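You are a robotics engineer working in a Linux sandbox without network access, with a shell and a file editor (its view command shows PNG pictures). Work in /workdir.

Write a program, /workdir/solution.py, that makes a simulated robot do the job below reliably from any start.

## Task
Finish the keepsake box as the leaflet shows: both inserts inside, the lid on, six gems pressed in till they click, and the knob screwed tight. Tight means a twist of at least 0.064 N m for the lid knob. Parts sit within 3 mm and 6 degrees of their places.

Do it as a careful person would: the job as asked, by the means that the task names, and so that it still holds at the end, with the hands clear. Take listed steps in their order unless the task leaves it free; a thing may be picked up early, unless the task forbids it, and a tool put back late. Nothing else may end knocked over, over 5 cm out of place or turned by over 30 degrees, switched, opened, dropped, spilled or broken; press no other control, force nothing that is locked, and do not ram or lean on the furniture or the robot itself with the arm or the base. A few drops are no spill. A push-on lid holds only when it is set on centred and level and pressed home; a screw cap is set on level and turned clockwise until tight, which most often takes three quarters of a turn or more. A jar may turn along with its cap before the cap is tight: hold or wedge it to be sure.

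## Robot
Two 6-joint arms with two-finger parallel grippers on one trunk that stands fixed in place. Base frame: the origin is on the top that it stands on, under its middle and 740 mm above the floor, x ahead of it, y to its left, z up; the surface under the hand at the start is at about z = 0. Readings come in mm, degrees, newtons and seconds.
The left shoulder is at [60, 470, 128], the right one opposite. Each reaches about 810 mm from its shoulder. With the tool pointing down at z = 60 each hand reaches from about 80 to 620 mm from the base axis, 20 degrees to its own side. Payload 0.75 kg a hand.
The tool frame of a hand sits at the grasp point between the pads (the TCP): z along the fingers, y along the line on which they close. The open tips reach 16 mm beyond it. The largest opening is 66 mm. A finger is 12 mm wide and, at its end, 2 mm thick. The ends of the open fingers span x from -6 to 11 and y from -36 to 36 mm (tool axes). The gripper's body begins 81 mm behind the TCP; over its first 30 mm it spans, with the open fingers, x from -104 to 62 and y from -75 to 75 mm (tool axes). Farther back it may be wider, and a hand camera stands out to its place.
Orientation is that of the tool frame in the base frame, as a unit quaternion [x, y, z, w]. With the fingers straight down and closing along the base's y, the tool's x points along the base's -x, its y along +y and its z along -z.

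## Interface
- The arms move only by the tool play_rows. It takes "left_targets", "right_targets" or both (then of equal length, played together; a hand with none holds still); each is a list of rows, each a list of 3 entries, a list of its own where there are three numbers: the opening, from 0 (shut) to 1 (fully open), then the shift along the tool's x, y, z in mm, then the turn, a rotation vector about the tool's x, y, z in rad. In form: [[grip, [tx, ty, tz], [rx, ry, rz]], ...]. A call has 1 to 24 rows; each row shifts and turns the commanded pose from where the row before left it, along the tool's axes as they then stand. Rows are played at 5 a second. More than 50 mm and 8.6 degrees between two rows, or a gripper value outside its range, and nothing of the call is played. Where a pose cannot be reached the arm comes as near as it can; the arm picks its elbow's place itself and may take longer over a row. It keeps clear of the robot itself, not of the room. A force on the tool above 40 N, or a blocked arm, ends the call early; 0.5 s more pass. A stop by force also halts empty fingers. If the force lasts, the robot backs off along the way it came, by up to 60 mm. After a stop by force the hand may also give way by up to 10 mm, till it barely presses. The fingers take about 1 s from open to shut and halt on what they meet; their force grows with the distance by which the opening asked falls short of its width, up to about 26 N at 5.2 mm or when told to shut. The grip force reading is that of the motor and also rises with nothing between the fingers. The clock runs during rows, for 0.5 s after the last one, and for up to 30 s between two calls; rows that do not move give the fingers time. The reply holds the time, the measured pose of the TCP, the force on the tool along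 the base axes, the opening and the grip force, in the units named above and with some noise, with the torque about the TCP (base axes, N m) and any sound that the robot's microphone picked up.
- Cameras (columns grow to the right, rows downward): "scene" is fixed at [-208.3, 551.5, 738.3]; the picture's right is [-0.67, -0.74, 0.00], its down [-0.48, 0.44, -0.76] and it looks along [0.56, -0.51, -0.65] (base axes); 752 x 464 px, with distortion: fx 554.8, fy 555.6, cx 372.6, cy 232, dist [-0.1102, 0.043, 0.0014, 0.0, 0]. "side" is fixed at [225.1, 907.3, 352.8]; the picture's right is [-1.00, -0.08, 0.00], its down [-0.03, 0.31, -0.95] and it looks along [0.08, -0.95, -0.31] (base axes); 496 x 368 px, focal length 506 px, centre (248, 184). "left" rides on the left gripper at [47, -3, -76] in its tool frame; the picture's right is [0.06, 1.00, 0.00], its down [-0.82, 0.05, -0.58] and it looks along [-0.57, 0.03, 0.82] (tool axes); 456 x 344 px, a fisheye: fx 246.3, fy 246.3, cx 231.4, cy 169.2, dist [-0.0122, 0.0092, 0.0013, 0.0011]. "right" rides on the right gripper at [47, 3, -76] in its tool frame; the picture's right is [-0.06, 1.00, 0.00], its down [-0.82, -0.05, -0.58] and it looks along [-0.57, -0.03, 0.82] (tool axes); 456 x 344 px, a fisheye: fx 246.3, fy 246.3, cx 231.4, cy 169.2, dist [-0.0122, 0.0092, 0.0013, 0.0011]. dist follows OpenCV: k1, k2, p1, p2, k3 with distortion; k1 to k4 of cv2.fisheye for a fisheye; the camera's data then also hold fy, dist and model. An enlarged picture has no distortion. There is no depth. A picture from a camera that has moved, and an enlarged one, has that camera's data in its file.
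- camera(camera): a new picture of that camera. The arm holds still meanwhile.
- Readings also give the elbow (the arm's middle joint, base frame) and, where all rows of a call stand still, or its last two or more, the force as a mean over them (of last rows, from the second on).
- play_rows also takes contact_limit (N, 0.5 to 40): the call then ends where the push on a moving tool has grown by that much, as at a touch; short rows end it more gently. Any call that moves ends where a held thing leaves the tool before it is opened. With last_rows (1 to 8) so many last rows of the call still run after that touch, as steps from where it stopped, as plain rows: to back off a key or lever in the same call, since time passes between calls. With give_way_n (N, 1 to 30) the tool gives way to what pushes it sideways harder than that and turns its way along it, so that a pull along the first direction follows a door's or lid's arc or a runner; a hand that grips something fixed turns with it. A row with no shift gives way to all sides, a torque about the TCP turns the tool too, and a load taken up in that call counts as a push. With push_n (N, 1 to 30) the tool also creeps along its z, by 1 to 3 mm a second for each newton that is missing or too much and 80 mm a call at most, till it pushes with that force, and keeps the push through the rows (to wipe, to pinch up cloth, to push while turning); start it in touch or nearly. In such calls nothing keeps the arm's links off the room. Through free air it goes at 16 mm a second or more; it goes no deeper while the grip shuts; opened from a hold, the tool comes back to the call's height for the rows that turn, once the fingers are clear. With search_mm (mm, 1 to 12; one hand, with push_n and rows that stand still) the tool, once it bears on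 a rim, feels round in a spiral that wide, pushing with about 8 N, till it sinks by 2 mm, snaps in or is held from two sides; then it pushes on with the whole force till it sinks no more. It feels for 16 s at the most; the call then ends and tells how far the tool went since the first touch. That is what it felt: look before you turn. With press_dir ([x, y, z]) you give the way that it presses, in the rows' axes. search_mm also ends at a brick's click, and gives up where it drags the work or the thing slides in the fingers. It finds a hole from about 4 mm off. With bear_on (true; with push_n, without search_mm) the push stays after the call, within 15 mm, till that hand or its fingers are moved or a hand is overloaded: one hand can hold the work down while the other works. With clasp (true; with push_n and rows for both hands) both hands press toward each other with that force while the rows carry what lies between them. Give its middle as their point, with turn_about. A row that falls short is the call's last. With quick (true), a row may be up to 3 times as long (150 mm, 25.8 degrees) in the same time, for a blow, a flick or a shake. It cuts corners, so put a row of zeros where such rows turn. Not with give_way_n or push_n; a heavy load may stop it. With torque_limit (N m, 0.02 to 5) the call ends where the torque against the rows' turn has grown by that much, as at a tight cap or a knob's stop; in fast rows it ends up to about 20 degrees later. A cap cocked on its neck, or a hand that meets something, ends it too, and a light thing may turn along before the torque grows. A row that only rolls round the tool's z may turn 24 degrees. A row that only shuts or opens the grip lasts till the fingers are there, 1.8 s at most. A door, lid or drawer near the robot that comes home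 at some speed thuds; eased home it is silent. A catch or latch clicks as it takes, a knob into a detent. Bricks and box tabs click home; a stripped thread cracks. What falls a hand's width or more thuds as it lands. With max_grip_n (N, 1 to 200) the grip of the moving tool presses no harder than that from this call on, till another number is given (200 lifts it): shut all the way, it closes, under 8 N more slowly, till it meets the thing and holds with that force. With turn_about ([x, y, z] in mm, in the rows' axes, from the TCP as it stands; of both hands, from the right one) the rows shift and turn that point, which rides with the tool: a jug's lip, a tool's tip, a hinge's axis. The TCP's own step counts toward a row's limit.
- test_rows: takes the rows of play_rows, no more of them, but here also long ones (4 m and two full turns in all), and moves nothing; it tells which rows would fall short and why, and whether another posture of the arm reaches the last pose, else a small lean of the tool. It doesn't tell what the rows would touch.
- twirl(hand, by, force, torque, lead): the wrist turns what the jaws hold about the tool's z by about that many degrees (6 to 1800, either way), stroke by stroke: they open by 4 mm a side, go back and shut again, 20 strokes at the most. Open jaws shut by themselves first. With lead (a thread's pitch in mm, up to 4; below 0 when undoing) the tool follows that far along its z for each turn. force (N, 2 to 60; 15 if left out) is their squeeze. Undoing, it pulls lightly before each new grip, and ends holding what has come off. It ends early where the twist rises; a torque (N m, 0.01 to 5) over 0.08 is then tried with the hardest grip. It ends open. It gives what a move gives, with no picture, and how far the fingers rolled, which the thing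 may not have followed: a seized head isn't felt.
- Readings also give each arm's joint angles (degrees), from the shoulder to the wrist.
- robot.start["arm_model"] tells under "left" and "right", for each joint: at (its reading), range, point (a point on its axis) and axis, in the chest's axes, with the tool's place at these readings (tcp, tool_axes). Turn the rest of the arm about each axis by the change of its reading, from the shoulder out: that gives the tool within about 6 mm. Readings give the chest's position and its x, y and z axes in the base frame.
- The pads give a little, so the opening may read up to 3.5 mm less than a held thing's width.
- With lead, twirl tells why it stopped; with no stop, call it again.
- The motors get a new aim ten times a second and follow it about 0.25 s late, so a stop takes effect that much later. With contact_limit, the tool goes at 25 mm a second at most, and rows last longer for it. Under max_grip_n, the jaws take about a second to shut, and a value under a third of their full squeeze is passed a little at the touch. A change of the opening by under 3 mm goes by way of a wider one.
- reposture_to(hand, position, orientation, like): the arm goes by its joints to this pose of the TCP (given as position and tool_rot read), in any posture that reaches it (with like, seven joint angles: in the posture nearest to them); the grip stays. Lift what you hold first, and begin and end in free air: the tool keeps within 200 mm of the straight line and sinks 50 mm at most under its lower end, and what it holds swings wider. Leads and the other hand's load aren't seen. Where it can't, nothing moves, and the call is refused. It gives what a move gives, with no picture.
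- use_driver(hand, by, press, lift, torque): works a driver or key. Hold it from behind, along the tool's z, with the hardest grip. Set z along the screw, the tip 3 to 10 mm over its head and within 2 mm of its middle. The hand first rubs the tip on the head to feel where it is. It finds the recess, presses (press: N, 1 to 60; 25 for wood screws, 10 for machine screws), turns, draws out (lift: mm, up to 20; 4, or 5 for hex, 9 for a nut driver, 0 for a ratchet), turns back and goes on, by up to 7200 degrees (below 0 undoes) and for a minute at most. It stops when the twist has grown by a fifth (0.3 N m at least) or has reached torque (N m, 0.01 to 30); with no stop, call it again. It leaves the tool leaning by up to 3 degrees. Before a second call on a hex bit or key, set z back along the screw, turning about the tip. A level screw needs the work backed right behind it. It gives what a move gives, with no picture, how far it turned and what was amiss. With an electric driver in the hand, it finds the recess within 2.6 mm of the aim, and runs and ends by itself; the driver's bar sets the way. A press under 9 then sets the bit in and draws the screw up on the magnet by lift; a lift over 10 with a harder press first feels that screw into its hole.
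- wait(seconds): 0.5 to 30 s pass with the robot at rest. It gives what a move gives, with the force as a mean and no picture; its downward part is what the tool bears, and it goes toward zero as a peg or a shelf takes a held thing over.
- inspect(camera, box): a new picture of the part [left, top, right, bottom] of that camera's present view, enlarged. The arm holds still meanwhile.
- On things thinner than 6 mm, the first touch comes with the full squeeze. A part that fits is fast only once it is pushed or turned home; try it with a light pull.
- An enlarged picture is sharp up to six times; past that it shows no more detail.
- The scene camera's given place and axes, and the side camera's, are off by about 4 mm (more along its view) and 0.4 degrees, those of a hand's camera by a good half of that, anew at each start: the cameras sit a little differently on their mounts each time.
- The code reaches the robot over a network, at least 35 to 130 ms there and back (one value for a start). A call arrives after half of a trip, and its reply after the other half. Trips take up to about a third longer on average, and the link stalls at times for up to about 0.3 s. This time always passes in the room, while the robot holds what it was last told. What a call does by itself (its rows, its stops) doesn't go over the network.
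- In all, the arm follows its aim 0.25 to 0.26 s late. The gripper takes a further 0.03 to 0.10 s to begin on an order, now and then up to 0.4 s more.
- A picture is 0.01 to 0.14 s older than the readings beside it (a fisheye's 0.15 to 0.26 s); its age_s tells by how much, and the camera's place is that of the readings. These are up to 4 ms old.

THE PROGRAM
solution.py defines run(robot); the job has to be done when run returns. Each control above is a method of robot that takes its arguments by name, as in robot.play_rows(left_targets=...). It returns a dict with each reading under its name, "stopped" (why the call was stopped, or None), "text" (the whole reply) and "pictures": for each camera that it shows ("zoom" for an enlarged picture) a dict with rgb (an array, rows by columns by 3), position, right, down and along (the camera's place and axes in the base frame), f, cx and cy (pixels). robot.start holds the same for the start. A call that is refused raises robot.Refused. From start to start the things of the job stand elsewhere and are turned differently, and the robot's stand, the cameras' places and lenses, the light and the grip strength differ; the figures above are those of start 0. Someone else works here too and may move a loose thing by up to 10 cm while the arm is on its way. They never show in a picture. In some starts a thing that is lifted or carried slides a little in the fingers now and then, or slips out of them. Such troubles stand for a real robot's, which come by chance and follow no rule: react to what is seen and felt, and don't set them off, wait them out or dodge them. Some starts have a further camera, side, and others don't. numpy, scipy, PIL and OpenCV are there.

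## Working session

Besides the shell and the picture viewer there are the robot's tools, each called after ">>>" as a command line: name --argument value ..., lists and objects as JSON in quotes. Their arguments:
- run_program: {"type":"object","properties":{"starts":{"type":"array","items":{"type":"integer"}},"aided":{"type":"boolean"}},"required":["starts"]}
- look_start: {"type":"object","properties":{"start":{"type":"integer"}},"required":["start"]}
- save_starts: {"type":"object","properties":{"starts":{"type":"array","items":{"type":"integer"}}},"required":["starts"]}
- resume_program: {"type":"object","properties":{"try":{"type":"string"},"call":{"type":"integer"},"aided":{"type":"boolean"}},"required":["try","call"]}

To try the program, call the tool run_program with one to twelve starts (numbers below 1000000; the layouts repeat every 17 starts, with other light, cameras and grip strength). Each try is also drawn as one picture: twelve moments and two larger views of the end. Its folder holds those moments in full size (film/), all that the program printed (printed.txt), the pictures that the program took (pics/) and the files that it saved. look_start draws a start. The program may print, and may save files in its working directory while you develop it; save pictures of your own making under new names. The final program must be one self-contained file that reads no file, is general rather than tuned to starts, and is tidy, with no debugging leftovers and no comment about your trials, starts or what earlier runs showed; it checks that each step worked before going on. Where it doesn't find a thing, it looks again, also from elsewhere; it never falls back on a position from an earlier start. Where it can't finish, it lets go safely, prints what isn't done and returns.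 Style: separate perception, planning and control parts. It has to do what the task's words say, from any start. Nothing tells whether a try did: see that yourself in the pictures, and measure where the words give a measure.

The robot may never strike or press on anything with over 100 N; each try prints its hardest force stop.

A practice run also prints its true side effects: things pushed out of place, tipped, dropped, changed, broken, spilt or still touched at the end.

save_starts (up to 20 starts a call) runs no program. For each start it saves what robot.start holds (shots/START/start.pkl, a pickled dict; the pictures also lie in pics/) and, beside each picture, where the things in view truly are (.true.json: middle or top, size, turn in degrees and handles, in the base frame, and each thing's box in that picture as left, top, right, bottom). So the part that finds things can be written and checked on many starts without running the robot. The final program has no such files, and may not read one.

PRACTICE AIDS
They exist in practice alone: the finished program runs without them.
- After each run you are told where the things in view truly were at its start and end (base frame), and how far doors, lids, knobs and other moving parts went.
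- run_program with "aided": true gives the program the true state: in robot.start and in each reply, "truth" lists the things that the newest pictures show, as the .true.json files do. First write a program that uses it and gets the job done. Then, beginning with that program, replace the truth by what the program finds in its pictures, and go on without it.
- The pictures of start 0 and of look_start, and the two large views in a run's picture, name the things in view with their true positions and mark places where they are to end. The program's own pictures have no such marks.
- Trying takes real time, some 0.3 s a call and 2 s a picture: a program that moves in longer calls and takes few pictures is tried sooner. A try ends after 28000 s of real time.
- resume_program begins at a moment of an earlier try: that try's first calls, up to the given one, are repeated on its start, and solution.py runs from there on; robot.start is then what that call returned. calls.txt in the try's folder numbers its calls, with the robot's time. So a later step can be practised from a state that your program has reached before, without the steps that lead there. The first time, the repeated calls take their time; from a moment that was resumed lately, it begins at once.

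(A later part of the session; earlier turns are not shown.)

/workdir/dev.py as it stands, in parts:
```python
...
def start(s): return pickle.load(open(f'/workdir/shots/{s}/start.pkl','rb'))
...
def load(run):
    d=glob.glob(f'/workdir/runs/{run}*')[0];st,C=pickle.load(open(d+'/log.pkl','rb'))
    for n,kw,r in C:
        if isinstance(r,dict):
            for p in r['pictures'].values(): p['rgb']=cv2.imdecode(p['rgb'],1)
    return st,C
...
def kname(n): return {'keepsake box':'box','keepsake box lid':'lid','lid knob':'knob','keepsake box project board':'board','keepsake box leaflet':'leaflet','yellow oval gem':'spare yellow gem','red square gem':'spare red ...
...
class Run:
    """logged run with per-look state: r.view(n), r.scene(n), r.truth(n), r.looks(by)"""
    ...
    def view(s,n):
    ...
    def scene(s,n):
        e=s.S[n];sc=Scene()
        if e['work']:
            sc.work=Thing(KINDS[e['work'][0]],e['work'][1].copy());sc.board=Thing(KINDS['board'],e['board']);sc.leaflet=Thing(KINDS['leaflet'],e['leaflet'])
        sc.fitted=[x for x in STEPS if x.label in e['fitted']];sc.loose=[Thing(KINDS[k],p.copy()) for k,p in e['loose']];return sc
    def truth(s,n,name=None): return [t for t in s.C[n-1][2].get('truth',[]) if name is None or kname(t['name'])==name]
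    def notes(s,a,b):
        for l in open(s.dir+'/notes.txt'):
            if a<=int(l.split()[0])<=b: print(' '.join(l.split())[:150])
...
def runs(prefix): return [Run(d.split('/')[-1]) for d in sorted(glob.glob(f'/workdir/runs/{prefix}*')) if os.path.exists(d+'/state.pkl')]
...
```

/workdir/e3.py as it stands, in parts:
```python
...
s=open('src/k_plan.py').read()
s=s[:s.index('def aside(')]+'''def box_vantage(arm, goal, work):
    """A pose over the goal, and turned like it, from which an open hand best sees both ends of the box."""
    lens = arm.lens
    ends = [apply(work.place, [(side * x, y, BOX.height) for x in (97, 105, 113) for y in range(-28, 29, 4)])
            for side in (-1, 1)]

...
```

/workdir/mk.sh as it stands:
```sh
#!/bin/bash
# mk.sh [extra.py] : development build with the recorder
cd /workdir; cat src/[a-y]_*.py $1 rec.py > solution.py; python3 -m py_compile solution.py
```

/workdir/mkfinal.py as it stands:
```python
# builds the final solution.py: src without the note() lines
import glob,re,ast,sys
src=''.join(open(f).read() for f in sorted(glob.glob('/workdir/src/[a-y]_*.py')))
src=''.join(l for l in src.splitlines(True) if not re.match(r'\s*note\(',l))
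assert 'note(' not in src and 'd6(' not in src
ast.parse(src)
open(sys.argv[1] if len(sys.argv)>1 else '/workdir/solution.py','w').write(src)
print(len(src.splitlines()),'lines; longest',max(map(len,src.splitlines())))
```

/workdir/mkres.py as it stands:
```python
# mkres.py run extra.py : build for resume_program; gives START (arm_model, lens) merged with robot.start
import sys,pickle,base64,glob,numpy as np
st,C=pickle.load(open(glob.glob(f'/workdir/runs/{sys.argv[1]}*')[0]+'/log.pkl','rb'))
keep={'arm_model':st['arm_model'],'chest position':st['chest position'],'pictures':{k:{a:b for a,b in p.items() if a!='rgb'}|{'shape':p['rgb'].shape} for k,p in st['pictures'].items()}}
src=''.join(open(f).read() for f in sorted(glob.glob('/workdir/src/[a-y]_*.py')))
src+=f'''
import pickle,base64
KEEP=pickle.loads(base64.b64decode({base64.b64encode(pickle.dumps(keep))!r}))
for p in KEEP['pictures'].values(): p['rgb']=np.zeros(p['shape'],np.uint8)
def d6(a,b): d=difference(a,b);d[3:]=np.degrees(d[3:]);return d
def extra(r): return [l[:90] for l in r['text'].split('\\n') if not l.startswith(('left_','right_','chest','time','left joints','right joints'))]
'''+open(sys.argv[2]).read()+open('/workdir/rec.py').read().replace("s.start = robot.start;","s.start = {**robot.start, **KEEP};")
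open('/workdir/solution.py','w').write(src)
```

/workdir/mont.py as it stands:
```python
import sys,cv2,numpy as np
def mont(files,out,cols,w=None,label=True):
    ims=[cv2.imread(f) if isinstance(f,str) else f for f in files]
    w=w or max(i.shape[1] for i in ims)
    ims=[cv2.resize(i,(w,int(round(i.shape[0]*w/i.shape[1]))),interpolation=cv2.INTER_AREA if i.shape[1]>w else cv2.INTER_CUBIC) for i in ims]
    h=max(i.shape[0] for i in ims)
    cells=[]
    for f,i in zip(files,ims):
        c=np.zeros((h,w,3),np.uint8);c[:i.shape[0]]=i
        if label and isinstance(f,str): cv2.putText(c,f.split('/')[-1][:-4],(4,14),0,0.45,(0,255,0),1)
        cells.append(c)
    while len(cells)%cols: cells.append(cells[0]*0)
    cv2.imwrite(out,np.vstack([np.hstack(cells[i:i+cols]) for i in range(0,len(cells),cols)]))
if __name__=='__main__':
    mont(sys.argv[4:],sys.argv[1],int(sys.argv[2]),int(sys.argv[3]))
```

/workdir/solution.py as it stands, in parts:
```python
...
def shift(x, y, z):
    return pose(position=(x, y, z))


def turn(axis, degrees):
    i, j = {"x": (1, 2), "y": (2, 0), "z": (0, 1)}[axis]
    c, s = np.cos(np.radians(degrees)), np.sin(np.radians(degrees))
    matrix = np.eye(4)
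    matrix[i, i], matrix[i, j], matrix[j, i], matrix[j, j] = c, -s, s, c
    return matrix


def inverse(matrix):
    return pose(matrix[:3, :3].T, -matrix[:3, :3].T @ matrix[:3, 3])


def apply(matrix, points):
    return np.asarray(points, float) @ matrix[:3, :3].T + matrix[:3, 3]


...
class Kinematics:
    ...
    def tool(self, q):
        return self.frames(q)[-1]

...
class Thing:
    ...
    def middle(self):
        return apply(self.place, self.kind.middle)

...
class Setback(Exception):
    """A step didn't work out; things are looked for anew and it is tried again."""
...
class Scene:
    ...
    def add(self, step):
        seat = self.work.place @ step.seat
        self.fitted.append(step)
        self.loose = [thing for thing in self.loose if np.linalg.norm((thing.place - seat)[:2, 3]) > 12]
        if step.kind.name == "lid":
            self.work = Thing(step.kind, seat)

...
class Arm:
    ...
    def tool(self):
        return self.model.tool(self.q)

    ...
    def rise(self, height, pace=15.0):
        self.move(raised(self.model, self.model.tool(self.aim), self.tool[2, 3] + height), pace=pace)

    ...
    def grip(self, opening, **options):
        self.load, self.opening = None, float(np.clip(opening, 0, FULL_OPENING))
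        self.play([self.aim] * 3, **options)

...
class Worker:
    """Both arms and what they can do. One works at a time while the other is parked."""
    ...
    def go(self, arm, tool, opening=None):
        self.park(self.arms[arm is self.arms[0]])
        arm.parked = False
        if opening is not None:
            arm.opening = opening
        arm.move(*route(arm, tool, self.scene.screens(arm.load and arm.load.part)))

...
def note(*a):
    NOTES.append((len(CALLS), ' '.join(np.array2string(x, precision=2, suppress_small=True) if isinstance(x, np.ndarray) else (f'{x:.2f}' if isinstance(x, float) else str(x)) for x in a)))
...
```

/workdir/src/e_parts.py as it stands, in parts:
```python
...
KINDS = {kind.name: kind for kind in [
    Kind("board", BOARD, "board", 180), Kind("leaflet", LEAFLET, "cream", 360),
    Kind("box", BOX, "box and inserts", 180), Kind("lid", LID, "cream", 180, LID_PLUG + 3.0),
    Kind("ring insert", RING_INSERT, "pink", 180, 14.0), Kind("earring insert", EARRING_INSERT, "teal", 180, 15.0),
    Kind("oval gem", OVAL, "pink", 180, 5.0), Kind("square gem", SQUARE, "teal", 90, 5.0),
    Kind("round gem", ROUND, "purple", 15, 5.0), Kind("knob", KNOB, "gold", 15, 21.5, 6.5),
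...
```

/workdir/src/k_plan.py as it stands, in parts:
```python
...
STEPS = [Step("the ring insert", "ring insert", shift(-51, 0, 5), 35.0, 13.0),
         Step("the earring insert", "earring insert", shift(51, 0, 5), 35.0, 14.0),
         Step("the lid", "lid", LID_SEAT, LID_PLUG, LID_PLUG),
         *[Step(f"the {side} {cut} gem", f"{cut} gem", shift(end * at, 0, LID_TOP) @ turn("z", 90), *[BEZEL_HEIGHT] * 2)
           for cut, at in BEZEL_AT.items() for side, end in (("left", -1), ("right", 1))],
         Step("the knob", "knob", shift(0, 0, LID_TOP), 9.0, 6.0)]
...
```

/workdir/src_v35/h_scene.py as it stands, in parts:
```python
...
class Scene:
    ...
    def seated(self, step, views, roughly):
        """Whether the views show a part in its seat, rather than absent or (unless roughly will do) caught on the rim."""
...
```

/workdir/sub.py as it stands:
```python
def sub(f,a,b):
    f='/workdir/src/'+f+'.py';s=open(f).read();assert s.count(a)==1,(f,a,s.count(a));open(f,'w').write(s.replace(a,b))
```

```bash
cd /workdir && grep -v "poised\|found\|slid" runs/039_start413/notes.txt | tr -s ' ' | cut -c1-200 | head -60
```

```text
25 work 0.54 0.51 [374.97 -13.45 7.7 ] 87.74
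28 examine ring insert left [0.64] [32.3]
28 lies [377.6 33.54 46.97] 32.30 91.66
28 UNWEDGE ring insert left [ 4.98 -0.47 0. ] [386.28 61.37 75.09]
37 drawn [ 2.15 -0.43 -11.32 1.43 0.85 0.04]
38 pressed 8 [389.45 60.14 62.43]
39 pressed 16 [389.58 60.43 60.52]
40 pressed 22 [389.59 60.63 59.22]
46 tie [0.77 0.7 ] [ 1.28 -0.94 -1.06] [ 2.84 -2.97 -1.17]
46 seated ring insert [0.29] 0.27318725
46 SEATED? the ring insert False [370.0, 38.0, 36.0] 11 -89.00
46 SETBACK the ring insert the ring insert isn't in its seat
69 work 0.70 0.63 [373.82 -15.79 8.17] -91.15
76 tie [0.83 0.67] [ 0.33 -2.69 -0.83] [-1.14 -2.71 -1.17]
76 seated ring insert [0.22] 0.26040137
76 SEATED? the ring insert False [370.0, 38.0, 36.0] 11 -89.00
79 examine ring insert left [0.86] [28.47]
79 lies [378.79 33.16 37.31] 28.47 83.32
79 UNWEDGE ring insert left [4.49 2.19 0. ] [385.16 6.21 71.58]
88 drawn [ 0.95 1.5 -14.52 1.58 1.27 -0.32]
89 pressed 8 [386.91 7.29 54.7 ]
90 pressed 16 [386.93 7.59 54.61]
91 pressed 22 [387.02 7.7 54.58]
97 tie [0.83 0.75] [ 0.39 0.3 -1.03] [ 1.61 -0.39 -1.36]
97 seated ring insert [0.64] 4.8984723e-05
97 SEATED? the ring insert True [369.0, 38.0, 26.0] 0 -89.00
100 examine earring insert right [0.68] [13.43]
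100 lies [ 426.54 -391.01 12.51] 13.43 176.86
100 PLAN the earring insert right 180 0 True 11.06 [373.46 -69.17 11.98] 0.05
102 fit box 0.66 0.50 523 [-2.37 1.84 0.09 0.13 -0.15 0.4 ]
105 fit earring insert 0.84 0.79 278 [-1.16 -0.06 2.33 0.34 2.13 0.25]
107 fit earring insert 0.82 0.80 559 [-0.04 0.04 0.14 0.13 0.13 0.02]
110 lowered [ 0.64 -0.21 -0.65 0. -0.06 0.02]
111 gripped 44.80 46.00
113 fit earring insert 0.78 0.73 263 [ 0.68 -0.57 0.72 -0.21 -0.24 -0.26]
113 hold [-0. -0.02 -1.43 0.19 -0.26 0.23] 44.80
117 fit earring insert 0.75 0.71 263 [-0.09 -0.14 0.28 0.28 -0.03 0.01]
117 hold [ 0.14 0.07 -1.71 0.21 -0.54 0.23] 44.80
117 fit box 0.67 0.54 762 [ 0.04 0.14 -0.14 0.06 -0.08 0.05]
120 entry [ 0.54 0.1 -0.25 -0.02 -0.05 0.09]
121 sunk [ 0.12 -0. -1.61 -0.5 0.44 0.09]
129 down [-0.09 -1.45 1.8 -0.58 0.37 0.1 ]
137 tie [0.71 0.76] [ 0.6 -3.71 -0.69] [ 0.5 -2.53 -0.52]
137 seated earring insert [0.54] 5.917803e-25
137 SEATED? the earring insert True [370.0, -68.0, 25.0] 0 90.00
```

```bash
cd /workdir && cat inject.py; grep -n "grooved" src/*.py | cut -c1-170; cat > r10.py <<'E'
STEPS[:] = STEPS[:1]
KINDS['ring insert'].shape.grooved = False
ATTEMPTS = 3
E
python3 mkres.py 038_start413 r10.py
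```

```text
_align = Worker.align
PENDING = {}
def align2(s, arm, step, seat, views):
    if not PENDING:
        rng = np.random.default_rng(int(abs(sum(arm.robot.start["right_position"])) * 10))
        PENDING.update({STEPS[k].label: rng.uniform(0.6, 0.97) for k in rng.permutation(3)[:2]})
        PENDING.update({"the knob": rng.uniform(0.5, 1.0), STEPS[rng.integers(3, 9)].label: rng.uniform(0.8, 0.97), "": None})
    share = PENDING.pop(step.label, None)
    if share:
        goal = above(arm, s.entry(arm, step, seat), 30 if step.kind.small else 20)
        path = [arm.aim]
        for tool in route(arm, goal, s.scene.screens(arm.load.part)):
            path += arm.model.line(path[-1], arm.joints(tool), 10)
        at = np.array([arm.model.tool(q)[:3, 3] for q in path])
        way = np.r_[0, np.cumsum(np.linalg.norm(np.diff(at, axis=0), axis=1))]
        cut = int(np.searchsorted(way, share * way[-1]))
        arm.play(path[1:cut + 1])
        arm.grip(arm.width + 10)
        note("INJECT", step.label, share, arm.tool[:3, 3])
        raise Setback(f"injected drop at {arm.tool[:3, 3].round()}")
    return _align(s, arm, step, seat, views)
Worker.align = align2
src/d_view.py:156:                lasting.append(np.clip((inner - outer - 0.05) / 0.08, not shape.grooved, 1))
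src/e_parts.py:14:    grooved = False
src/e_parts.py:107:    grooved = False
src/e_parts.py:159:    grooved = True
```

>>> resume_program --try "037_start413" --call 68 --aided true

```text
start 413: the program ran to its end; ended at 423 s after 110 calls; force stops 0; side effects: none; picture: runs/040_start413/film.png
truly, at the start (base frame, mm): ring insert middle [226.0, 63.0, 20.0], turned -74.0 degrees; earring insert middle [428.0, -386.0, 16.0], turned -2.0 degrees; keepsake box lid middle [433.0, 272.0, 20.0], turned 93.0 degrees; oval gem middle [275.0, -133.0, 14.0], turned -15.0 degrees; oval gem middle [243.0, -347.0, 14.0], turned -30.0 degrees; square gem middle [131.0, -57.0, 6.0], turned -3.0 degrees; square gem middle [432.0, 8.0, 14.0], turned 11.0 degrees; round gem middle [510.0, -293.0, 6.0], turned 135.0 degrees; round gem middle [556.0, -279.0, 6.0], turned 110.0 degrees; lid knob middle [417.0, -452.0, 14.0], turned -130.0 degrees; keepsake box middle [370.0, -13.0, 28.0], turned -90.0 degrees; keepsake box project board middle [350.0, -13.0, 4.0], turned -90.0 degrees; yellow oval gem middle [320.0, -223.0, 14.0], turned -70.0 degrees; red square gem middle [265.0, -278.0, 14.0], turned -70.0 degrees; keepsake box leaflet middle [602.0, 12.0, 133.0], turned -90.0 degrees
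truly, at the end (base frame, mm): ring insert middle [367.0, 42.0, 26.0], turned -90.0 degrees; earring insert middle [428.0, -386.0, 16.0], turned -2.0 degrees; keepsake box lid middle [433.0, 272.0, 20.0], turned 93.0 degrees; oval gem middle [275.0, -133.0, 14.0], turned -15.0 degrees; oval gem middle [243.0, -347.0, 14.0], turned -30.0 degrees; square gem middle [131.0, -57.0, 6.0], turned -3.0 degrees; square gem middle [467.0, 67.0, 14.0], turned 0.0 degrees; round gem middle [510.0, -293.0, 6.0], turned 135.0 degrees; round gem middle [556.0, -279.0, 6.0], turned 110.0 degrees; lid knob middle [417.0, -452.0, 14.0], turned -130.0 degrees; red square gem middle [265.0, -278.0, 14.0], turned -70.0 degrees; pink t-shirt middle [326.0, 527.0, 32.0], its own corners (two of the hem, then the upper outer ends) [[240.0, 512.0, 2.0], [318.0, 531.0, 1.0], [374.0, 428.0, 1.0], [269.0, 600.0, 1.0]], the middle of its top edge [415.0, 499.0, 2.0], 20% lying open; yellow oval gem middle [320.0, -223.0, 14.0], turned -70.0 degrees
Fitting the ring insert: the ring insert was wedged in the box.
The keepsake box is finished.
```

```bash
cd /workdir && grep -v "poised\|found\|slid" runs/040_start413/notes.txt | tr -s ' ' | cut -c1-200 | head -60
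```

```text
25 work 0.54 0.52 [376.09 -14.46 7.17] 89.61
28 examine ring insert left [0.77] [2.72]
28 lies [373.39 32.44 47.31] 2.72 90.06
28 PLAN the ring insert left 180 0 False 22.25 [284.02 26.41 8. ] 0.00
30 fit ring insert 0.68 0.62 186 [ 0.39 -0.24 1.27 1.99 1.68 -0.52]
33 fit ring insert 0.62 0.57 377 [-0.06 -0.07 -0.37 -1.56 -0.22 0.02]
36 lowered [-0.72 -0.16 -1.7 1.93 0.58 -0. ]
37 gripped 44.80 46.00
40 free 0.65 0.82 [ 1.02 -0.61 -0.59 0.61 0.29 -0.02] [-0.33 0.15 0.33 -0.11 -0.12 0.01] [-1.68 2.78 8.2 0.98 0.64 0.14]
44 UNWEDGE ring insert left [-0.63 -1.58 0. ] [373.62 60.3 87.04]
52 drawn [ -0.99 0.31 -13.31 1.2 1. -0.17]
53 pressed 8 [371.13 61.21 69.86]
54 pressed 16 [370.75 62.41 64.65]
55 pressed 22 [370. 62.62 61.65]
57 SETBACK the ring insert the ring insert was wedged in the box
80 work 0.69 0.60 [371.18 -13.41 8.19] 88.72
87 tie [0.83 0.66] [-0.4 -2.63 -1.08] [-1.62 -3.17 -1.07]
87 seated ring insert [0.3] 0.26880756
87 SEATED? the ring insert False [367.0, 41.0, 37.0] 12 -90.00
90 examine ring insert left [0.62] [15.37]
90 lies [374.11 33.42 34.61] 15.37 91.64
90 UNWEDGE ring insert left [-3.7 3.37 0. ] [375.07 6.08 67.7 ]
98 drawn [ -2.43 2.76 -12.92 0.91 0.7 0.18]
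99 pressed 8 [372.44 9.14 54.5 ]
100 pressed 16 [372.43 9.24 54.58]
101 pressed 22 [372.14 9.44 54.6 ]
107 tie [0.78 0.7 ] [ 0.59 0.16 -0.7 ] [ 1.89 -0.48 -0.39]
107 seated ring insert [0.58] 4.7690914e-06
107 SEATED? the ring insert True [367.0, 42.0, 26.0] 0 -90.00
```

```bash
cd /workdir && python3 - <<'E'
from sub import sub
sub('p_job','''        arm.rise(16)
''','''        arm.rise(20)
''')
sub('p_job','''        moved = max(fits, key=lambda fit: fit.support).place @ inverse(stood)
''','''        stands = max(fits, key=lambda fit: fit.support).place
''')
sub('p_job','''        return (apply(moved, part.middle) - part.middle)[2] < 6
''','''        risen, fully = (apply(place @ inverse(stood), part.middle)[2] - part.middle[2] for place in (stands, lifted))
        return risen < fully / 2
''')
E
cat > e10.py <<'E'

STEPS[:] = STEPS[:2]
_align = Worker.align
DONE = set()
def align2(s, arm, step, seat, views):
    if step.label not in DONE:
        DONE.add(step.label)
        rng = np.random.default_rng(int(abs(sum(arm.robot.start["right_position"])) * 10) + len(DONE))
        place = s.scene.work.place @ shift(0, 0, step.entry + 8) @ seat
        place = shift(*rng.uniform(-6, 6, 2), 0) @ place @ turn("z", rng.choice([-1, 1]) * rng.uniform(12, 45))
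        s.go(arm, place @ arm.load.hold)
        arm.grip(arm.width + 10)
        note("INJECT", step.label, arm.tool[:3, 3])
        raise Setback(f"injected drop at {arm.tool[:3, 3].round()}")
    return _align(s, arm, step, seat, views)
Worker.align = align2
E
./mk.sh e10.py && python3 undef.py solution.py | grep -v "unused local"
```

```text
unused globals set()
unused methods []
unused attrs set()
```

>>> run_program --starts '[400,403,409,413]' --aided true

```text
start 400: the program ran to its end; ended at 804 s after 319 calls; force stops 0; side effects: none; picture: runs/041_start400/film.png
truly, at the start (base frame, mm): ring insert middle [289.0, 309.0, 20.0], turned 59.0 degrees; earring insert middle [447.0, -366.0, 19.0], turned 90.0 degrees; keepsake box lid middle [402.0, 254.0, 20.0], turned 87.0 degrees; oval gem middle [268.0, -379.0, 12.0], turned 15.0 degrees; oval gem middle [268.0, -149.0, 14.0], turned -122.0 degrees; square gem middle [208.0, -247.0, 14.0], turned 27.0 degrees; square gem middle [531.0, -314.0, 6.0], turned -137.0 degrees; round gem middle [447.0, -43.0, 14.0], turned 52.0 degrees; round gem middle [153.0, -212.0, 6.0], turned 106.0 degrees; lid knob middle [313.0, -104.0, 22.0], turned 88.0 degrees; keepsake box middle [370.0, -13.0, 28.0], turned -90.0 degrees; keepsake box project board middle [350.0, -13.0, 4.0], turned -90.0 degrees; yellow oval gem middle [320.0, -223.0, 14.0], turned -70.0 degrees; red square gem middle [265.0, -278.0, 14.0], turned -70.0 degrees; keepsake box leaflet middle [605.0, -14.0, 133.0], turned -89.0 degrees
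truly, at the end (base frame, mm): ring insert middle [390.0, 35.0, 51.0], turned 100.0 degrees; earring insert middle [447.0, -366.0, 19.0], turned 90.0 degrees; keepsake box lid middle [402.0, 254.0, 20.0], turned 87.0 degrees; oval gem middle [268.0, -380.0, 12.0], turned 17.0 degrees; oval gem middle [268.0, -149.0, 14.0], turned -122.0 degrees; square gem middle [208.0, -247.0, 14.0], turned 27.0 degrees; square gem middle [531.0, -314.0, 6.0], turned -137.0 degrees; round gem middle [447.0, -43.0, 14.0], turned 52.0 degrees; round gem middle [153.0, -212.0, 6.0], turned 106.0 degrees; lid knob middle [313.0, -104.0, 22.0], turned 88.0 degrees; pink t-shirt middle [326.0, 526.0, 32.0], its own corners (two of the hem, then the upper outer ends) [[241.0, 512.0, 2.0], [318.0, 530.0, 1.0], [374.0, 428.0, 1.0], [269.0, 600.0, 1.0]], the middle of its top edge [416.0, 499.0, 2.0], 20% lying open; red square gem middle [265.0, -278.0, 14.0], turned -70.0 degrees; yellow oval gem middle [320.0, -223.0, 14.0], turned -70.0 degrees
Fitting the ring insert: injected drop at [376.  27.  87.].
Fitting the ring insert: the fingers missed the ring insert.
Fitting the ring insert: the ring insert isn't in its seat.
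Fitting the ring insert: the ring insert isn't in its seat.
Fitting the ring insert: the ring insert isn't in its seat.
Fitting the ring insert: the ring insert isn't in its seat.
Fitting the ring insert: what was taken for the ring insert is something else, or lies upside down.
Not done: the ring insert, the earring insert.

start 403: the program ran to its end; ended at 585 s after 252 calls; force stops 0; side effects: none; picture: runs/041_start403/film.png
truly, at the start (base frame, mm): ring insert middle [167.0, 309.0, 20.0], turned 57.0 degrees; earring insert middle [230.0, -280.0, 18.0], turned -10.0 degrees; keepsake box lid middle [400.0, 263.0, 20.0], turned -88.0 degrees; oval gem middle [309.0, 249.0, 14.0], turned 93.0 degrees; oval gem middle [409.0, -84.0, 14.0], turned -85.0 degrees; square gem middle [271.0, -194.0, 14.0], turned 61.0 degrees; square gem middle [184.0, -102.0, 14.0], turned 21.0 degrees; round gem middle [316.0, -54.0, 14.0], turned 162.0 degrees; round gem middle [173.0, -201.0, 14.0], turned 38.0 degrees; lid knob middle [397.0, -133.0, 22.0], turned 111.0 degrees; yellow oval gem middle [270.0, -123.0, 14.0], turned -70.0 degrees; keepsake box middle [320.0, 87.0, 28.0], turned -90.0 degrees; keepsake box project board middle [300.0, 87.0, 4.0], turned -90.0 degrees; red square gem middle [215.0, -178.0, 14.0], turned -70.0 degrees; keepsake box leaflet middle [550.0, 87.0, 133.0], turned -90.0 degrees
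truly, at the end (base frame, mm): ring insert middle [326.0, 137.0, 26.0], turned 90.0 degrees; earring insert middle [326.0, 34.0, 25.0], turned 90.0 degrees; keepsake box lid middle [400.0, 263.0, 20.0], turned -88.0 degrees; oval gem middle [309.0, 249.0, 14.0], turned 93.0 degrees; oval gem middle [409.0, -84.0, 14.0], turned -85.0 degrees; square gem middle [271.0, -194.0, 14.0], turned 61.0 degrees; square gem middle [184.0, -102.0, 14.0], turned 21.0 degrees; round gem middle [316.0, -54.0, 14.0], turned 162.0 degrees; round gem middle [173.0, -201.0, 14.0], turned 38.0 degrees; lid knob middle [397.0, -133.0, 22.0], turned 111.0 degrees; pink t-shirt middle [276.0, 626.0, 32.0], its own corners (two of the hem, then the upper outer ends) [[191.0, 612.0, 2.0], [268.0, 630.0, 1.0], [324.0, 528.0, 1.0], [219.0, 700.0, 1.0]], the middle of its top edge [366.0, 599.0, 2.0], 20% lying open; red square gem middle [215.0, -178.0, 14.0], turned -70.0 degrees; yellow oval gem middle [270.0, -123.0, 14.0], turned -70.0 degrees; keepsake box middle [325.0, 85.0, 28.0], turned -90.0 degrees; keepsake box project board middle [300.0, 87.0, 4.0], turned -90.0 degrees
Fitting the ring insert: injected drop at [317. 129.  88.].
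Fitting the earring insert: injected drop at [334.  35.  89.].
The keepsake box is finished.

start 409: the program ran to its end; ended at 576 s after 241 calls; force stops 0; side effects: none; picture: runs/041_start409/film.png
truly, at the start (base frame, mm): ring insert middle [278.0, 351.0, 20.0], turned 105.0 degrees; earring insert middle [167.0, -109.0, 16.0], turned 33.0 degrees; keepsake box lid middle [499.0, 360.0, 20.0], turned -1.0 degrees; oval gem middle [435.0, 14.0, 14.0], turned -30.0 degrees; oval gem middle [465.0, -88.0, 14.0], turned -12.0 degrees; square gem middle [294.0, -3.0, 14.0], turned 54.0 degrees; square gem middle [348.0, -74.0, 14.0], turned 145.0 degrees; round gem middle [239.0, 81.0, 14.0], turned 105.0 degrees; round gem middle [484.0, -263.0, 14.0], turned 2.0 degrees; lid knob middle [227.0, -10.0, 22.0], turned -21.0 degrees; yellow oval gem middle [320.0, -123.0, 14.0], turned -70.0 degrees; red square gem middle [265.0, -178.0, 14.0], turned -70.0 degrees; keepsake box middle [370.0, 87.0, 28.0], turned -90.0 degrees; keepsake box project board middle [350.0, 87.0, 4.0], turned -90.0 degrees; keepsake box leaflet middle [600.0, 87.0, 133.0], turned -90.0 degrees; pink t-shirt middle [326.0, 627.0, 32.0], its own corners (two of the hem, then the upper outer ends) [[240.0, 612.0, 2.0], [317.0, 631.0, 1.0], [374.0, 528.0, 1.0], [269.0, 700.0, 1.0]], the middle of its top edge [415.0, 599.0, 2.0], 20% lying open
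truly, at the end (base frame, mm): ring insert middle [375.0, 137.0, 26.0], turned 90.0 degrees; earring insert middle [374.0, 34.0, 25.0], turned -90.0 degrees; keepsake box lid middle [499.0, 360.0, 20.0], turned -1.0 degrees; oval gem middle [435.0, 14.0, 14.0], turned -30.0 degrees; oval gem middle [465.0, -88.0, 14.0], turned -12.0 degrees; square gem middle [294.0, -3.0, 14.0], turned 54.0 degrees; square gem middle [348.0, -74.0, 14.0], turned 145.0 degrees; round gem middle [239.0, 81.0, 14.0], turned 105.0 degrees; round gem middle [484.0, -263.0, 14.0], turned 2.0 degrees; lid knob middle [254.0, -72.0, 22.0], turned -38.0 degrees; red square gem middle [265.0, -178.0, 14.0], turned -70.0 degrees; pink t-shirt middle [326.0, 627.0, 32.0], its own corners (two of the hem, then the upper outer ends) [[240.0, 612.0, 2.0], [317.0, 631.0, 1.0], [374.0, 528.0, 1.0], [269.0, 700.0, 1.0]], the middle of its top edge [415.0, 599.0, 2.0], 20% lying open; yellow oval gem middle [320.0, -123.0, 14.0], turned -70.0 degrees; keepsake box project board middle [350.0, 87.0, 4.0], turned -90.0 degrees; keepsake box middle [374.0, 85.0, 28.0], turned -90.0 degrees
Fitting the ring insert: injected drop at [375. 133.  89.].
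Fitting the earring insert: a pose is out of reach.
The keepsake box is finished.

start 413: the program ran to its end; ended at 567 s after 247 calls; force stops 0; side effects: none; picture: runs/041_start413/film.png
truly, at the start (base frame, mm): ring insert middle [226.0, 63.0, 20.0], turned -74.0 degrees; earring insert middle [428.0, -386.0, 16.0], turned -2.0 degrees; keepsake box lid middle [433.0, 272.0, 20.0], turned 93.0 degrees; oval gem middle [275.0, -133.0, 14.0], turned -15.0 degrees; oval gem middle [243.0, -347.0, 14.0], turned -30.0 degrees; square gem middle [131.0, -57.0, 6.0], turned -3.0 degrees; square gem middle [432.0, 8.0, 14.0], turned 11.0 degrees; round gem middle [510.0, -293.0, 6.0], turned 135.0 degrees; round gem middle [556.0, -279.0, 6.0], turned 110.0 degrees; lid knob middle [417.0, -452.0, 14.0], turned -130.0 degrees; keepsake box middle [370.0, -13.0, 28.0], turned -90.0 degrees; keepsake box project board middle [350.0, -13.0, 4.0], turned -90.0 degrees; yellow oval gem middle [320.0, -223.0, 14.0], turned -70.0 degrees; red square gem middle [265.0, -278.0, 14.0], turned -70.0 degrees; keepsake box leaflet middle [602.0, 12.0, 133.0], turned -90.0 degrees
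truly, at the end (base frame, mm): ring insert middle [373.0, 40.0, 26.0], turned -90.0 degrees; earring insert middle [373.0, -64.0, 25.0], turned 90.0 degrees; keepsake box lid middle [433.0, 272.0, 20.0], turned 93.0 degrees; oval gem middle [275.0, -133.0, 14.0], turned -15.0 degrees; oval gem middle [243.0, -347.0, 14.0], turned -30.0 degrees; square gem middle [131.0, -57.0, 6.0], turned -3.0 degrees; square gem middle [432.0, 8.0, 14.0], turned 11.0 degrees; round gem middle [510.0, -293.0, 6.0], turned 135.0 degrees; round gem middle [556.0, -279.0, 6.0], turned 110.0 degrees; lid knob middle [417.0, -452.0, 14.0], turned -130.0 degrees; red square gem middle [265.0, -278.0, 14.0], turned -70.0 degrees; pink t-shirt middle [326.0, 527.0, 32.0], its own corners (two of the hem, then the upper outer ends) [[240.0, 512.0, 2.0], [318.0, 531.0, 1.0], [374.0, 428.0, 1.0], [269.0, 600.0, 1.0]], the middle of its top edge [415.0, 499.0, 2.0], 20% lying open; yellow oval gem middle [320.0, -223.0, 14.0], turned -70.0 degrees
Fitting the ring insert: injected drop at [371.  23.  93.].
Fitting the earring insert: injected drop at [372. -60.  88.].
The keepsake box is finished.
```

```bash
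cd /workdir && for s in 400 403 409 413; do echo == $s; grep "free\|INJECT\|SETBACK\|UNWEDGE\|lies\|PLAN\|DRAG\|SEATED\|gripped\|route\|REPLY" runs/041_start$s/notes.txt | tr -s ' ' | cut -c1-190; done
```

```text
== 400
27 lies [286.1 310.32 22.58] 0.17 59.04
27 PLAN the ring insert left 180 0 True 8.22 [365.13 39.53 13. ] 0.00
37 gripped 45.00 46.00
39 route 1.76 9.37
42 INJECT the ring insert [376.11 27.44 86.94]
42 SETBACK the ring insert injected drop at [376. 27. 87.]
73 SEATED? the ring insert False [377.0, 30.0, 55.0] 26 98.00
75 lies [372.93 31.69 55.39] 22.28 99.19
75 PLAN the ring insert right 0 -12 False 24.81 [276.08 30.14 8. ] 0.00
87 gripped 31.90 46.00
88 SETBACK the ring insert the fingers missed the ring insert
119 SEATED? the ring insert False [376.0, 35.0, 51.0] 57 98.00
121 lies [369.13 37.74 53.86] 42.56 103.19
121 UNWEDGE ring insert left [-4.99 0.3 0. ] [366.13 6.2 84.52]
139 SEATED? the ring insert False [383.0, 34.0, 51.0] 59 100.00
139 SETBACK the ring insert the ring insert isn't in its seat
166 SEATED? the ring insert False [383.0, 34.0, 51.0] 59 100.00
169 lies [375.93 36.48 54.38] 39.30 103.24
169 UNWEDGE ring insert left [-5. 0.11 0. ] [373.5 4.49 84.44]
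186 SEATED? the ring insert False [388.0, 33.0, 52.0] 60 99.00
186 SETBACK the ring insert the ring insert isn't in its seat
217 SEATED? the ring insert False [388.0, 33.0, 52.0] 60 99.00
219 lies [381.94 35.58 53.04] 43.34 104.51
219 UNWEDGE ring insert left [-5. 0.16 0. ] [381.88 7.4 83.55]
236 SEATED? the ring insert False [384.0, 36.0, 51.0] 55 101.00
236 SETBACK the ring insert the ring insert isn't in its seat
266 SEATED? the ring insert False [384.0, 36.0, 51.0] 55 101.00
268 lies [377.84 37.91 55.16] 43.72 105.63
268 UNWEDGE ring insert left [-5. -0.22 0. ] [376.27 5.62 84.55]
286 SEATED? the ring insert False [390.0, 35.0, 51.0] 57 100.00
286 SETBACK the ring insert the ring insert isn't in its seat
315 SEATED? the ring insert False [390.0, 35.0, 51.0] 57 100.00
317 SETBACK the ring insert what was taken for the ring insert is something else, or lies upside down
== 403
27 lies [165.85 308.56 22.55] 0.11 56.62
27 PLAN the ring insert left 180 0 True 9.80 [318.26 137.83 13. ] 0.00
38 gripped 44.70 46.00
40 route 1.76 9.60
43 INJECT the ring insert [317.4 129.41 88.23]
43 SETBACK the ring insert injected drop at [317. 129. 88.]
72 SEATED? the ring insert False [317.0, 132.0, 60.0] 0 133.00
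74 lies [315.73 131.59 62.61] 0.09 132.66
74 PLAN the ring insert left 180 0 False 14.79 [228.9 127.65 8. ] 0.00
84 gripped 44.70 46.00
87 free 0.80 0.47 [ 0.84 -0.08 -0.16 -0.48 -0.67 -0.23] [-2.59 -0.67 -1.33 -0.74 -0.62 0.24] [-2.43 3.26 11.79 1.23 0.85 0.03]
98 lies [231.97 125.95 21.83] 0.16 89.94
98 PLAN the ring insert left 180 0 True 8.11 [319.21 138. 13.77] 0.05
107 gripped 44.70 46.00
109 route 1.76 13.20
129 SEATED? the ring insert True [325.0, 141.0, 26.0] 0 90.00
133 lies [ 232.75 -279.94 16.92] 13.03 170.03
133 PLAN the earring insert right 0 -12 True 11.49 [322.48 37.77 13.41] 0.26
144 gripped 44.70 46.00
146 route 1.76 7.83
149 INJECT the earring insert [334.29 35. 89.39]
149 SETBACK the earring insert injected drop at [334. 35. 89.]
179 SEATED? the earring insert False [333.0, 34.0, 59.0] 0 -57.00
183 lies [331.86 33.74 59.25] 0.63 123.54
183 PLAN the earring insert left 180 0 False 15.41 [409.31 68.89 8. ] 0.00
190 gripped 44.70 46.00
193 free 0.75 0.48 [-0.17 -0.23 0.07 -0.19 0.08 0.04] [ 1.66 -0.21 -3.42 -0.47 2.95 -0.09] [-3.73 5.05 17.59 1.56 0.99 0.16]
195 route 1.76 11.04
203 lies [411.08 67.1 19.8 ] 0.04 119.64
203 PLAN the earring insert left 180 0 True 8.33 [325.44 38.13 13.77] 0.26
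218 gripped 44.70 46.00
220 route 1.76 12.83
249 SEATED? the earring insert True [326.0, 34.0, 25.0] 0 90.00
== 409
27 lies [278.46 351.86 21.5 ] 0.29 104.68
27 PLAN the ring insert left 180 0 True 8.17 [368. 138.51 13. ] 0.00
36 gripped 45.00 46.00
38 route 1.76 11.15
41 INJECT the ring insert [375.15 132.84 89.24]
41 SETBACK the ring insert injected drop at [375. 133. 89.]
70 SEATED? the ring insert False [375.0, 136.0, 60.0] 0 127.00
72 lies [374.68 135.17 60.12] 0.45 126.00
72 PLAN the ring insert left 180 0 False 15.14 [457.83 127.45 8. ] 0.00
83 gripped 45.10 46.00
86 free 0.86 0.55 [-0.51 0.41 0.11 0.46 -0. 0.2 ] [-1.34 0.12 -0.6 -0.31 -0.08 0.43] [-3.82 3.4 11.71 1.13 1.23 -0.06]
97 lies [458.19 125.9 20.93] 0.54 90.11
97 PLAN the ring insert left 180 0 True 8.20 [369.96 138.66 11.6 ] 0.14
107 gripped 45.00 46.00
109 route 1.76 14.19
137 SEATED? the ring insert True [375.0, 143.0, 26.0] 0 90.00
141 lies [ 161.91 -108. 15.33] 6.36 32.01
141 PLAN the earring insert right 180 -12 True 10.84 [371.94 41.06 10.97] 0.03
152 gripped 45.10 46.00
154 route 1.76 6.94
154 SETBACK the earring insert a pose is out of reach
191 SEATED? the earring insert False [168.0, -108.0, 16.0] 6 32.00
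196 lies [ 162.83 -106.16 15.1 ] 5.56 31.52
196 PLAN the earring insert right 180 -12 True 10.84 [372.26 41.75 12.26] 0.38
207 gripped 45.10 46.00
238 SEATED? the earring insert True [374.0, 34.0, 25.0] 0 -90.00
== 413
26 lies [228.63 61.76 21.95] 0.20 104.91
26 PLAN the ring insert left 180 0 True 8.06 [373.84 35. 13. ] 0.00
36 gripped 44.80 46.00
38 route 1.76 11.07
40 INJECT the ring insert [370.69 23.36 93.13]
40 SETBACK the ring insert injected drop at [371. 23. 93.]
69 SEATED? the ring insert False [364.0, 29.0, 60.0] 0 -66.00
72 lies [370.51 24.05 61.15] 0.05 112.28
72 PLAN the ring insert left 180 0 False 15.44 [284.13 27.61 8. ] 0.00
80 gripped 44.80 46.00
83 free 0.84 0.40 [ 0.13 -0.02 -0.47 0.07 0.28 0.16] [-1.82 0.67 0.49 2.7 -1.61 -0.23] [-1.79 2.2 14.09 0.8 0.57 0.08]
93 lies [285.13 26.22 21.34] 0.03 89.87
93 PLAN the ring insert left 180 0 True 8.14 [376.45 34.25 12.83] 0.18
102 gripped 44.80 46.00
104 route 1.76 13.07
133 SEATED? the ring insert True [373.0, 42.0, 26.0] 0 -90.00
137 lies [ 426.49 -391.35 14.48] 13.41 176.77
137 PLAN the earring insert right 180 0 True 11.58 [376.91 -64.47 12.18] 0.16
148 gripped 44.80 46.00
150 route 1.76 9.02
153 INJECT the earring insert [371.71 -60.33 87.95]
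153 SETBACK the earring insert injected drop at [372. -60. 88.]
182 SEATED? the earring insert False [372.0, -60.0, 59.0] 0 111.00
185 lies [374.02 -62.98 58.53] 0.41 110.26
185 PLAN the earring insert right 0 0 False 14.86 [282.61 -52.38 8. ] 0.00
194 gripped 44.80 46.00
197 free 0.78 0.47 [-0.04 -0.3 0.23 -0.02 -0.12 -0.11] [ 3.09 -3.47 -2.65 -2.42 -0.29 -0.45] [-2.45 -2.34 13.93 -1.05 0.89 -0.16]
209 lies [283.41 -52.32 17.93] 0.49 89.92
209 PLAN the earring insert right 0 0 True 8.15 [374.36 -63.05 13. ] 0.17
218 gripped 44.80 46.00
220 route 1.76 14.49
244 SEATED? the earring insert True [373.0, -64.0, 25.0] 0 90.00
```

```bash
cd /workdir && awk '$1>=25 && $1<=70' runs/038_start413/notes.txt | grep -v found | tr -s ' ' | cut -c1-170; python3 - <<'E'
from dev import *
r=Run('038_start413')
for n in sorted(r.S):
    if 26<=n<=70:
        print(n,r.S[n]['by'],[(kname(t['name']),t.get('middle'),t.get('turn'),t.get('tilt')) for t in r.truth(n) if kname(t['name']) in('box','ring insert')])
print(r.truth(43,'ring insert'))
E
```

```text
26 examine ring insert right [0.67] [0.28]
26 lies [228.88 61.53 21.6 ] 0.28 104.60
26 PLAN the ring insert left 180 0 True 8.07 [374.1 34.4 13. ] 0.00
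29 fit box 0.81 0.65 522 [ 1.28 -1.48 -2.1 0.34 -0.07 -0.06]
31 fit ring insert 0.62 0.58 140 [-2.38 19.5 3.37 0.02 -0.01 0.24]
32 poised 1 1.41 [-0.06 -0.28 -0.12]
33 fit ring insert 0.48 0.34 309 [-0.39 0.52 -1.14 0.28 0.1 -0.01]
34 poised 1 0.84 [0.1 0.11 0.16]
37 lowered [ 0.08 0.03 0.58 -0.29 0.02 0.23]
38 gripped 45.10 46.00
40 fit ring insert 0.45 0.41 140 [-2.39 10.1 -1.39 0.79 0.19 0.61]
40 hold [10.45 0.25 2.37 -0.08 1.08 -0.38] 45.10
42 poised 1 1.44 [-0.19 0.17 0.01]
43 fit ring insert 0.51 0.45 137 [ 0.13 6.15 1.13 -1.59 0.01 -0.57]
43 hold [16.56 0.24 1.04 -0.09 -0.52 0.18] 45.10
43 fit box 0.71 0.70 725 [ 0.11 -0.03 -0.03 -0.03 -0.08 0.05]
48 poised 5 0.35 [ 0.11 -0.18 0.17]
51 entry [-0.29 0.14 -1.85 0.1 0. 0.23]
53 sunk [-0.01 -0.39 1.12 0.27 0.16 0.23]
54 slid [-0.82 -1.87 -0.09 -0.31 -0.11 -0.13]
55 slid [-0.38 0.1 0.44 -0.47 -0.28 -0.1 ]
59 down [ 0.84 2.86 0.52 0.66 0.5 -0.11]
67 tie [0.78 0.74] [ 0.13 0.66 -1.47] [ 1.95 0.59 -0.29]
67 seated ring insert [0.2] 0.2335177
67 SEATED? the ring insert False [370.0, 6.0, 44.0] 23 -90.00
67 SETBACK the ring insert the ring insert isn't in its seat
26 examine [('ring insert', None, None, 0), ('box', None, None, 0)]
29 see_box [('ring insert', None, None, 0), ('box', None, None, 0)]
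31 pick [('ring insert', None, None, 0), ('box', None, None, 0)]
33 pick [('ring insert', None, None, 0), ('box', None, None, 0)]
40 pick [('ring insert', None, None, 2), ('box', None, None, 0)]
43 see_work [('ring insert', None, None, 2), ('box', None, None, 0)]
65 sits [('ring insert', None, None, 23), ('box', None, None, 0)]
67 sits [('ring insert', None, None, 23), ('box', None, None, 0)]
[{'name': 'ring insert', 'centre': [369.0, -1.0, 69.0], 'size': [96.0, 46.0, 24.0], 'yaw': -90.0, 'tilt': 2, 'foot_top_z': [55.0, 83.0]}]
```

```bash
cd /workdir && export OMP_NUM_THREADS=1 && cat t67.py; grep -n "least" src/e_parts.py | cut -c1-170; (timeout 550 python3 t67.py 035 > o1.txt 2>&1 &) ; timeout 550 python3 t67.py 028 > o2.txt 2>&1; sleep 5; grep -i "ring insert" o1.txt o2.txt | grep -v earring | cut -c1-150 | head -60
```

```text
from dev import *
for r in runs(sys.argv[1]):
    L=[l.split() for l in open(r.dir+'/notes.txt') if 'SEATED?' in l];ns=sorted(r.S);bad=[]
    for w in L:
        n=int(w[0]);k=[i for i,x in enumerate(w) if x in('True','False')][0];label=' '.join(w[2:k]);step=[s for s in STEPS if s.label==label][0];i=ns.index(n)
        V=[r.view(m) for m in ns[i-1:i+1] if r.S[m]['by']=='sits'];sc=r.scene(n)
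        try: v=sc.seated(step,V)
        except Setback as e: v=str(e)
        if str(v)!=w[k]: bad.append((n,label,v,' '.join(w[k:])))
    print(r.name[-3:],len(L),bad,flush=True)
215:    A fit of its outline with less support than least, or than least_clear in a clear view, is taken for something else.
227:        self.least, self.least_clear = self.LEAST.get(name, (0.22, 0.35) if self.small else (0.4, 0.4))
```

```bash
cd /workdir && sleep 20; cat o1.txt o2.txt | cut -c1-200; pgrep -f t67; sed -n 210,232p src/e_parts.py
```

```text
Traceback (most recent call last):
  File "/workdir/t67.py", line 7, in <module>
    try: v=sc.seated(step,V)
           ~~~~~~~~~^^^^^^^^
TypeError: Scene.seated() missing 1 required positional argument: 'roughly'
Traceback (most recent call last):
  File "/workdir/t67.py", line 7, in <module>
    try: v=sc.seated(step,V)
           ~~~~~~~~~^^^^^^^^
TypeError: Scene.seated() missing 1 required positional argument: 'roughly'

class Kind:
    """A sort of thing. period: the turn that leaves it alike.

    It is held at the height pinch above its foot, with the fingertips reaching so far beyond that.
    A fit of its outline with less support than least, or than least_clear in a clear view, is taken for something else.
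    """

    LEAST = {"lid": (0.52, 0.52), "earring insert": (0.4, 0.6)}

    def __init__(self, name, shape, hue, period, pinch=0.0, beyond=0.0):
        self.name, self.shape, self.hue, self.period, self.pinch, self.beyond = name, shape, hue, period, pinch, beyond
        underside = shape.vertices[shape.vertices[:, 2] < shape.vertices[:, 2].min() + 0.01]
        self.hull = Solid(np.vstack([shape.vertices, underside * [1, 1, 0]]))
        self.low, self.high = self.hull.vertices.min(axis=0), self.hull.vertices.max(axis=0)
        self.size, self.middle = self.high - self.low, (self.low + self.high) / 2
        self.small = bool(self.size[0] < 40)
        self.least, self.least_clear = self.LEAST.get(name, (0.22, 0.35) if self.small else (0.4, 0.4))

    def rim(self, place):
        """Points all round the thing, low down."""
        corners = np.array(rectangle((self.low[0], self.high[0]), (self.low[1], self.high[1])))
        return apply(place, along_polygon(np.c_[corners, np.full(4, 5.0)], corners, 6.0)[0])
```

```bash
cd /workdir && export OMP_NUM_THREADS=1 && cat > t119.py <<'E'
from dev import *
import dev
got=[]
dev.__dict__['note']=lambda *a: got.append(a)
for r in runs(sys.argv[1]):
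    L=[l.split() for l in open(r.dir+'/notes.txt') if 'SEATED? the ring insert' in l];ns=sorted(r.S);out=[]
    for w in L:
        n=int(w[0]);k=[i for i,x in enumerate(w) if x in('True','False')][0];step=STEPS[0];i=ns.index(n)
        V=[r.view(m) for m in ns[i-1:i+1] if r.S[m]['by']=='sits'];sc=r.scene(n);got.clear()
        try: v=sc.seated(step,V,False)
        except Setback as e: v=str(e)
        out.append((w[k],str(v),[g[2].round(2).tolist() for g in got if g[0]=='seated'],w[k+3]))
    print(r.name[-3:],out,flush=True)
E
(timeout 550 python3 t119.py 035 > o1.txt 2>&1 &) ; timeout 550 python3 t119.py 028 > o2.txt 2>&1; sleep 15; cat o1.txt o2.txt | cut -c1-150
```

```text
238 [('True', 'True', [[0.39]], '26.0]')]
242 [('True', 'True', [[0.53]], '26.0]')]
303 [('True', 'True', [[0.44]], '26.0]')]
307 [('True', 'True', [[0.5]], '26.0]')]
322 [('True', 'True', [[0.45]], '26.0]')]
330 [('True', 'True', [[0.36]], '26.0]')]
339 [('True', 'True', [[0.41]], '26.0]')]
344 [('True', 'True', [[0.49]], '26.0]')]
356 [('True', 'True', [[0.35]], '26.0]')]
360 [('False', 'False', [[0.53]], '26.0]'), ('True', 'True', [[0.53]], '26.0]')]
366 [('True', 'True', [[0.56]], '26.0]')]
371 [('True', 'True', [[0.61]], '26.0]')]
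188 [('True', 'True', [[0.32]], '26.0]')]
189 [('False', 'False', [], '20.0]'), ('True', 'True', [[0.52]], '26.0]')]
190 [('True', 'True', [[0.62]], '26.0]')]
192 [('True', 'True', [[0.66]], '26.0]')]
193 [('True', 'True', [[0.42]], '26.0]')]
194 [('True', 'True', [[0.52]], '26.0]')]
197 [('True', 'True', [[0.51]], '26.0]')]
199 [('False', 'False', [], '20.0]'), ('True', 'True', [[0.5]], '26.0]')]
200 [('True', 'True', [[0.4]], '26.0]')]
202 [('True', 'True', [[0.72]], '26.0]')]
203 [('True', 'True', [[0.33]], '26.0]')]
205 [('True', 'True', [[0.42]], '26.0]')]
```

```bash
cd /workdir && python3 mkfinal.py && python3 undef.py solution.py | grep -v "unused local"; awk 'length>126{print FILENAME": "FNR": "length}' solution.py; grep -n "note(\|d6\|truth" solution.py; wc -l solution.py; cp solution.py final_v42.py; rm -rf src_v42; cp -r src src_v42; grep -n "def comes_free" -A12 solution.py
```

```text
2179 lines; longest 126
unused globals {'run'}
unused methods []
unused attrs set()
2179 solution.py
1908:    def comes_free(self, arm):
1909-        """Lifts an insert a little, and tells whether the box that it lies in stays behind."""
1910-        box, part = self.scene.work, arm.load.part
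1911-        stood = fit_long([arm.look(box.points)], BOX, box.place, FAR_LOOK, [part.screen]).place
1912-        arm.rise(20)
1913-        view, lifted = arm.look(box.points), arm.tool @ inverse(arm.load.origin) @ stood
1914-        fits = [fit_outline([view], BOX, place, [2, 2, 2, 2, 2, 1], [part.screen]) for place in (stood, lifted)]
1915-        stands = max(fits, key=lambda fit: fit.support).place
1916-        risen, fully = (apply(place @ inverse(stood), part.middle)[2] - part.middle[2] for place in (stands, lifted))
1917-        return risen < fully / 2
1918-
1919-    def see_hold(self, arm, view):
1920-        """Sees how the load sits in the fingers, in which it may have slid or swung."""
```

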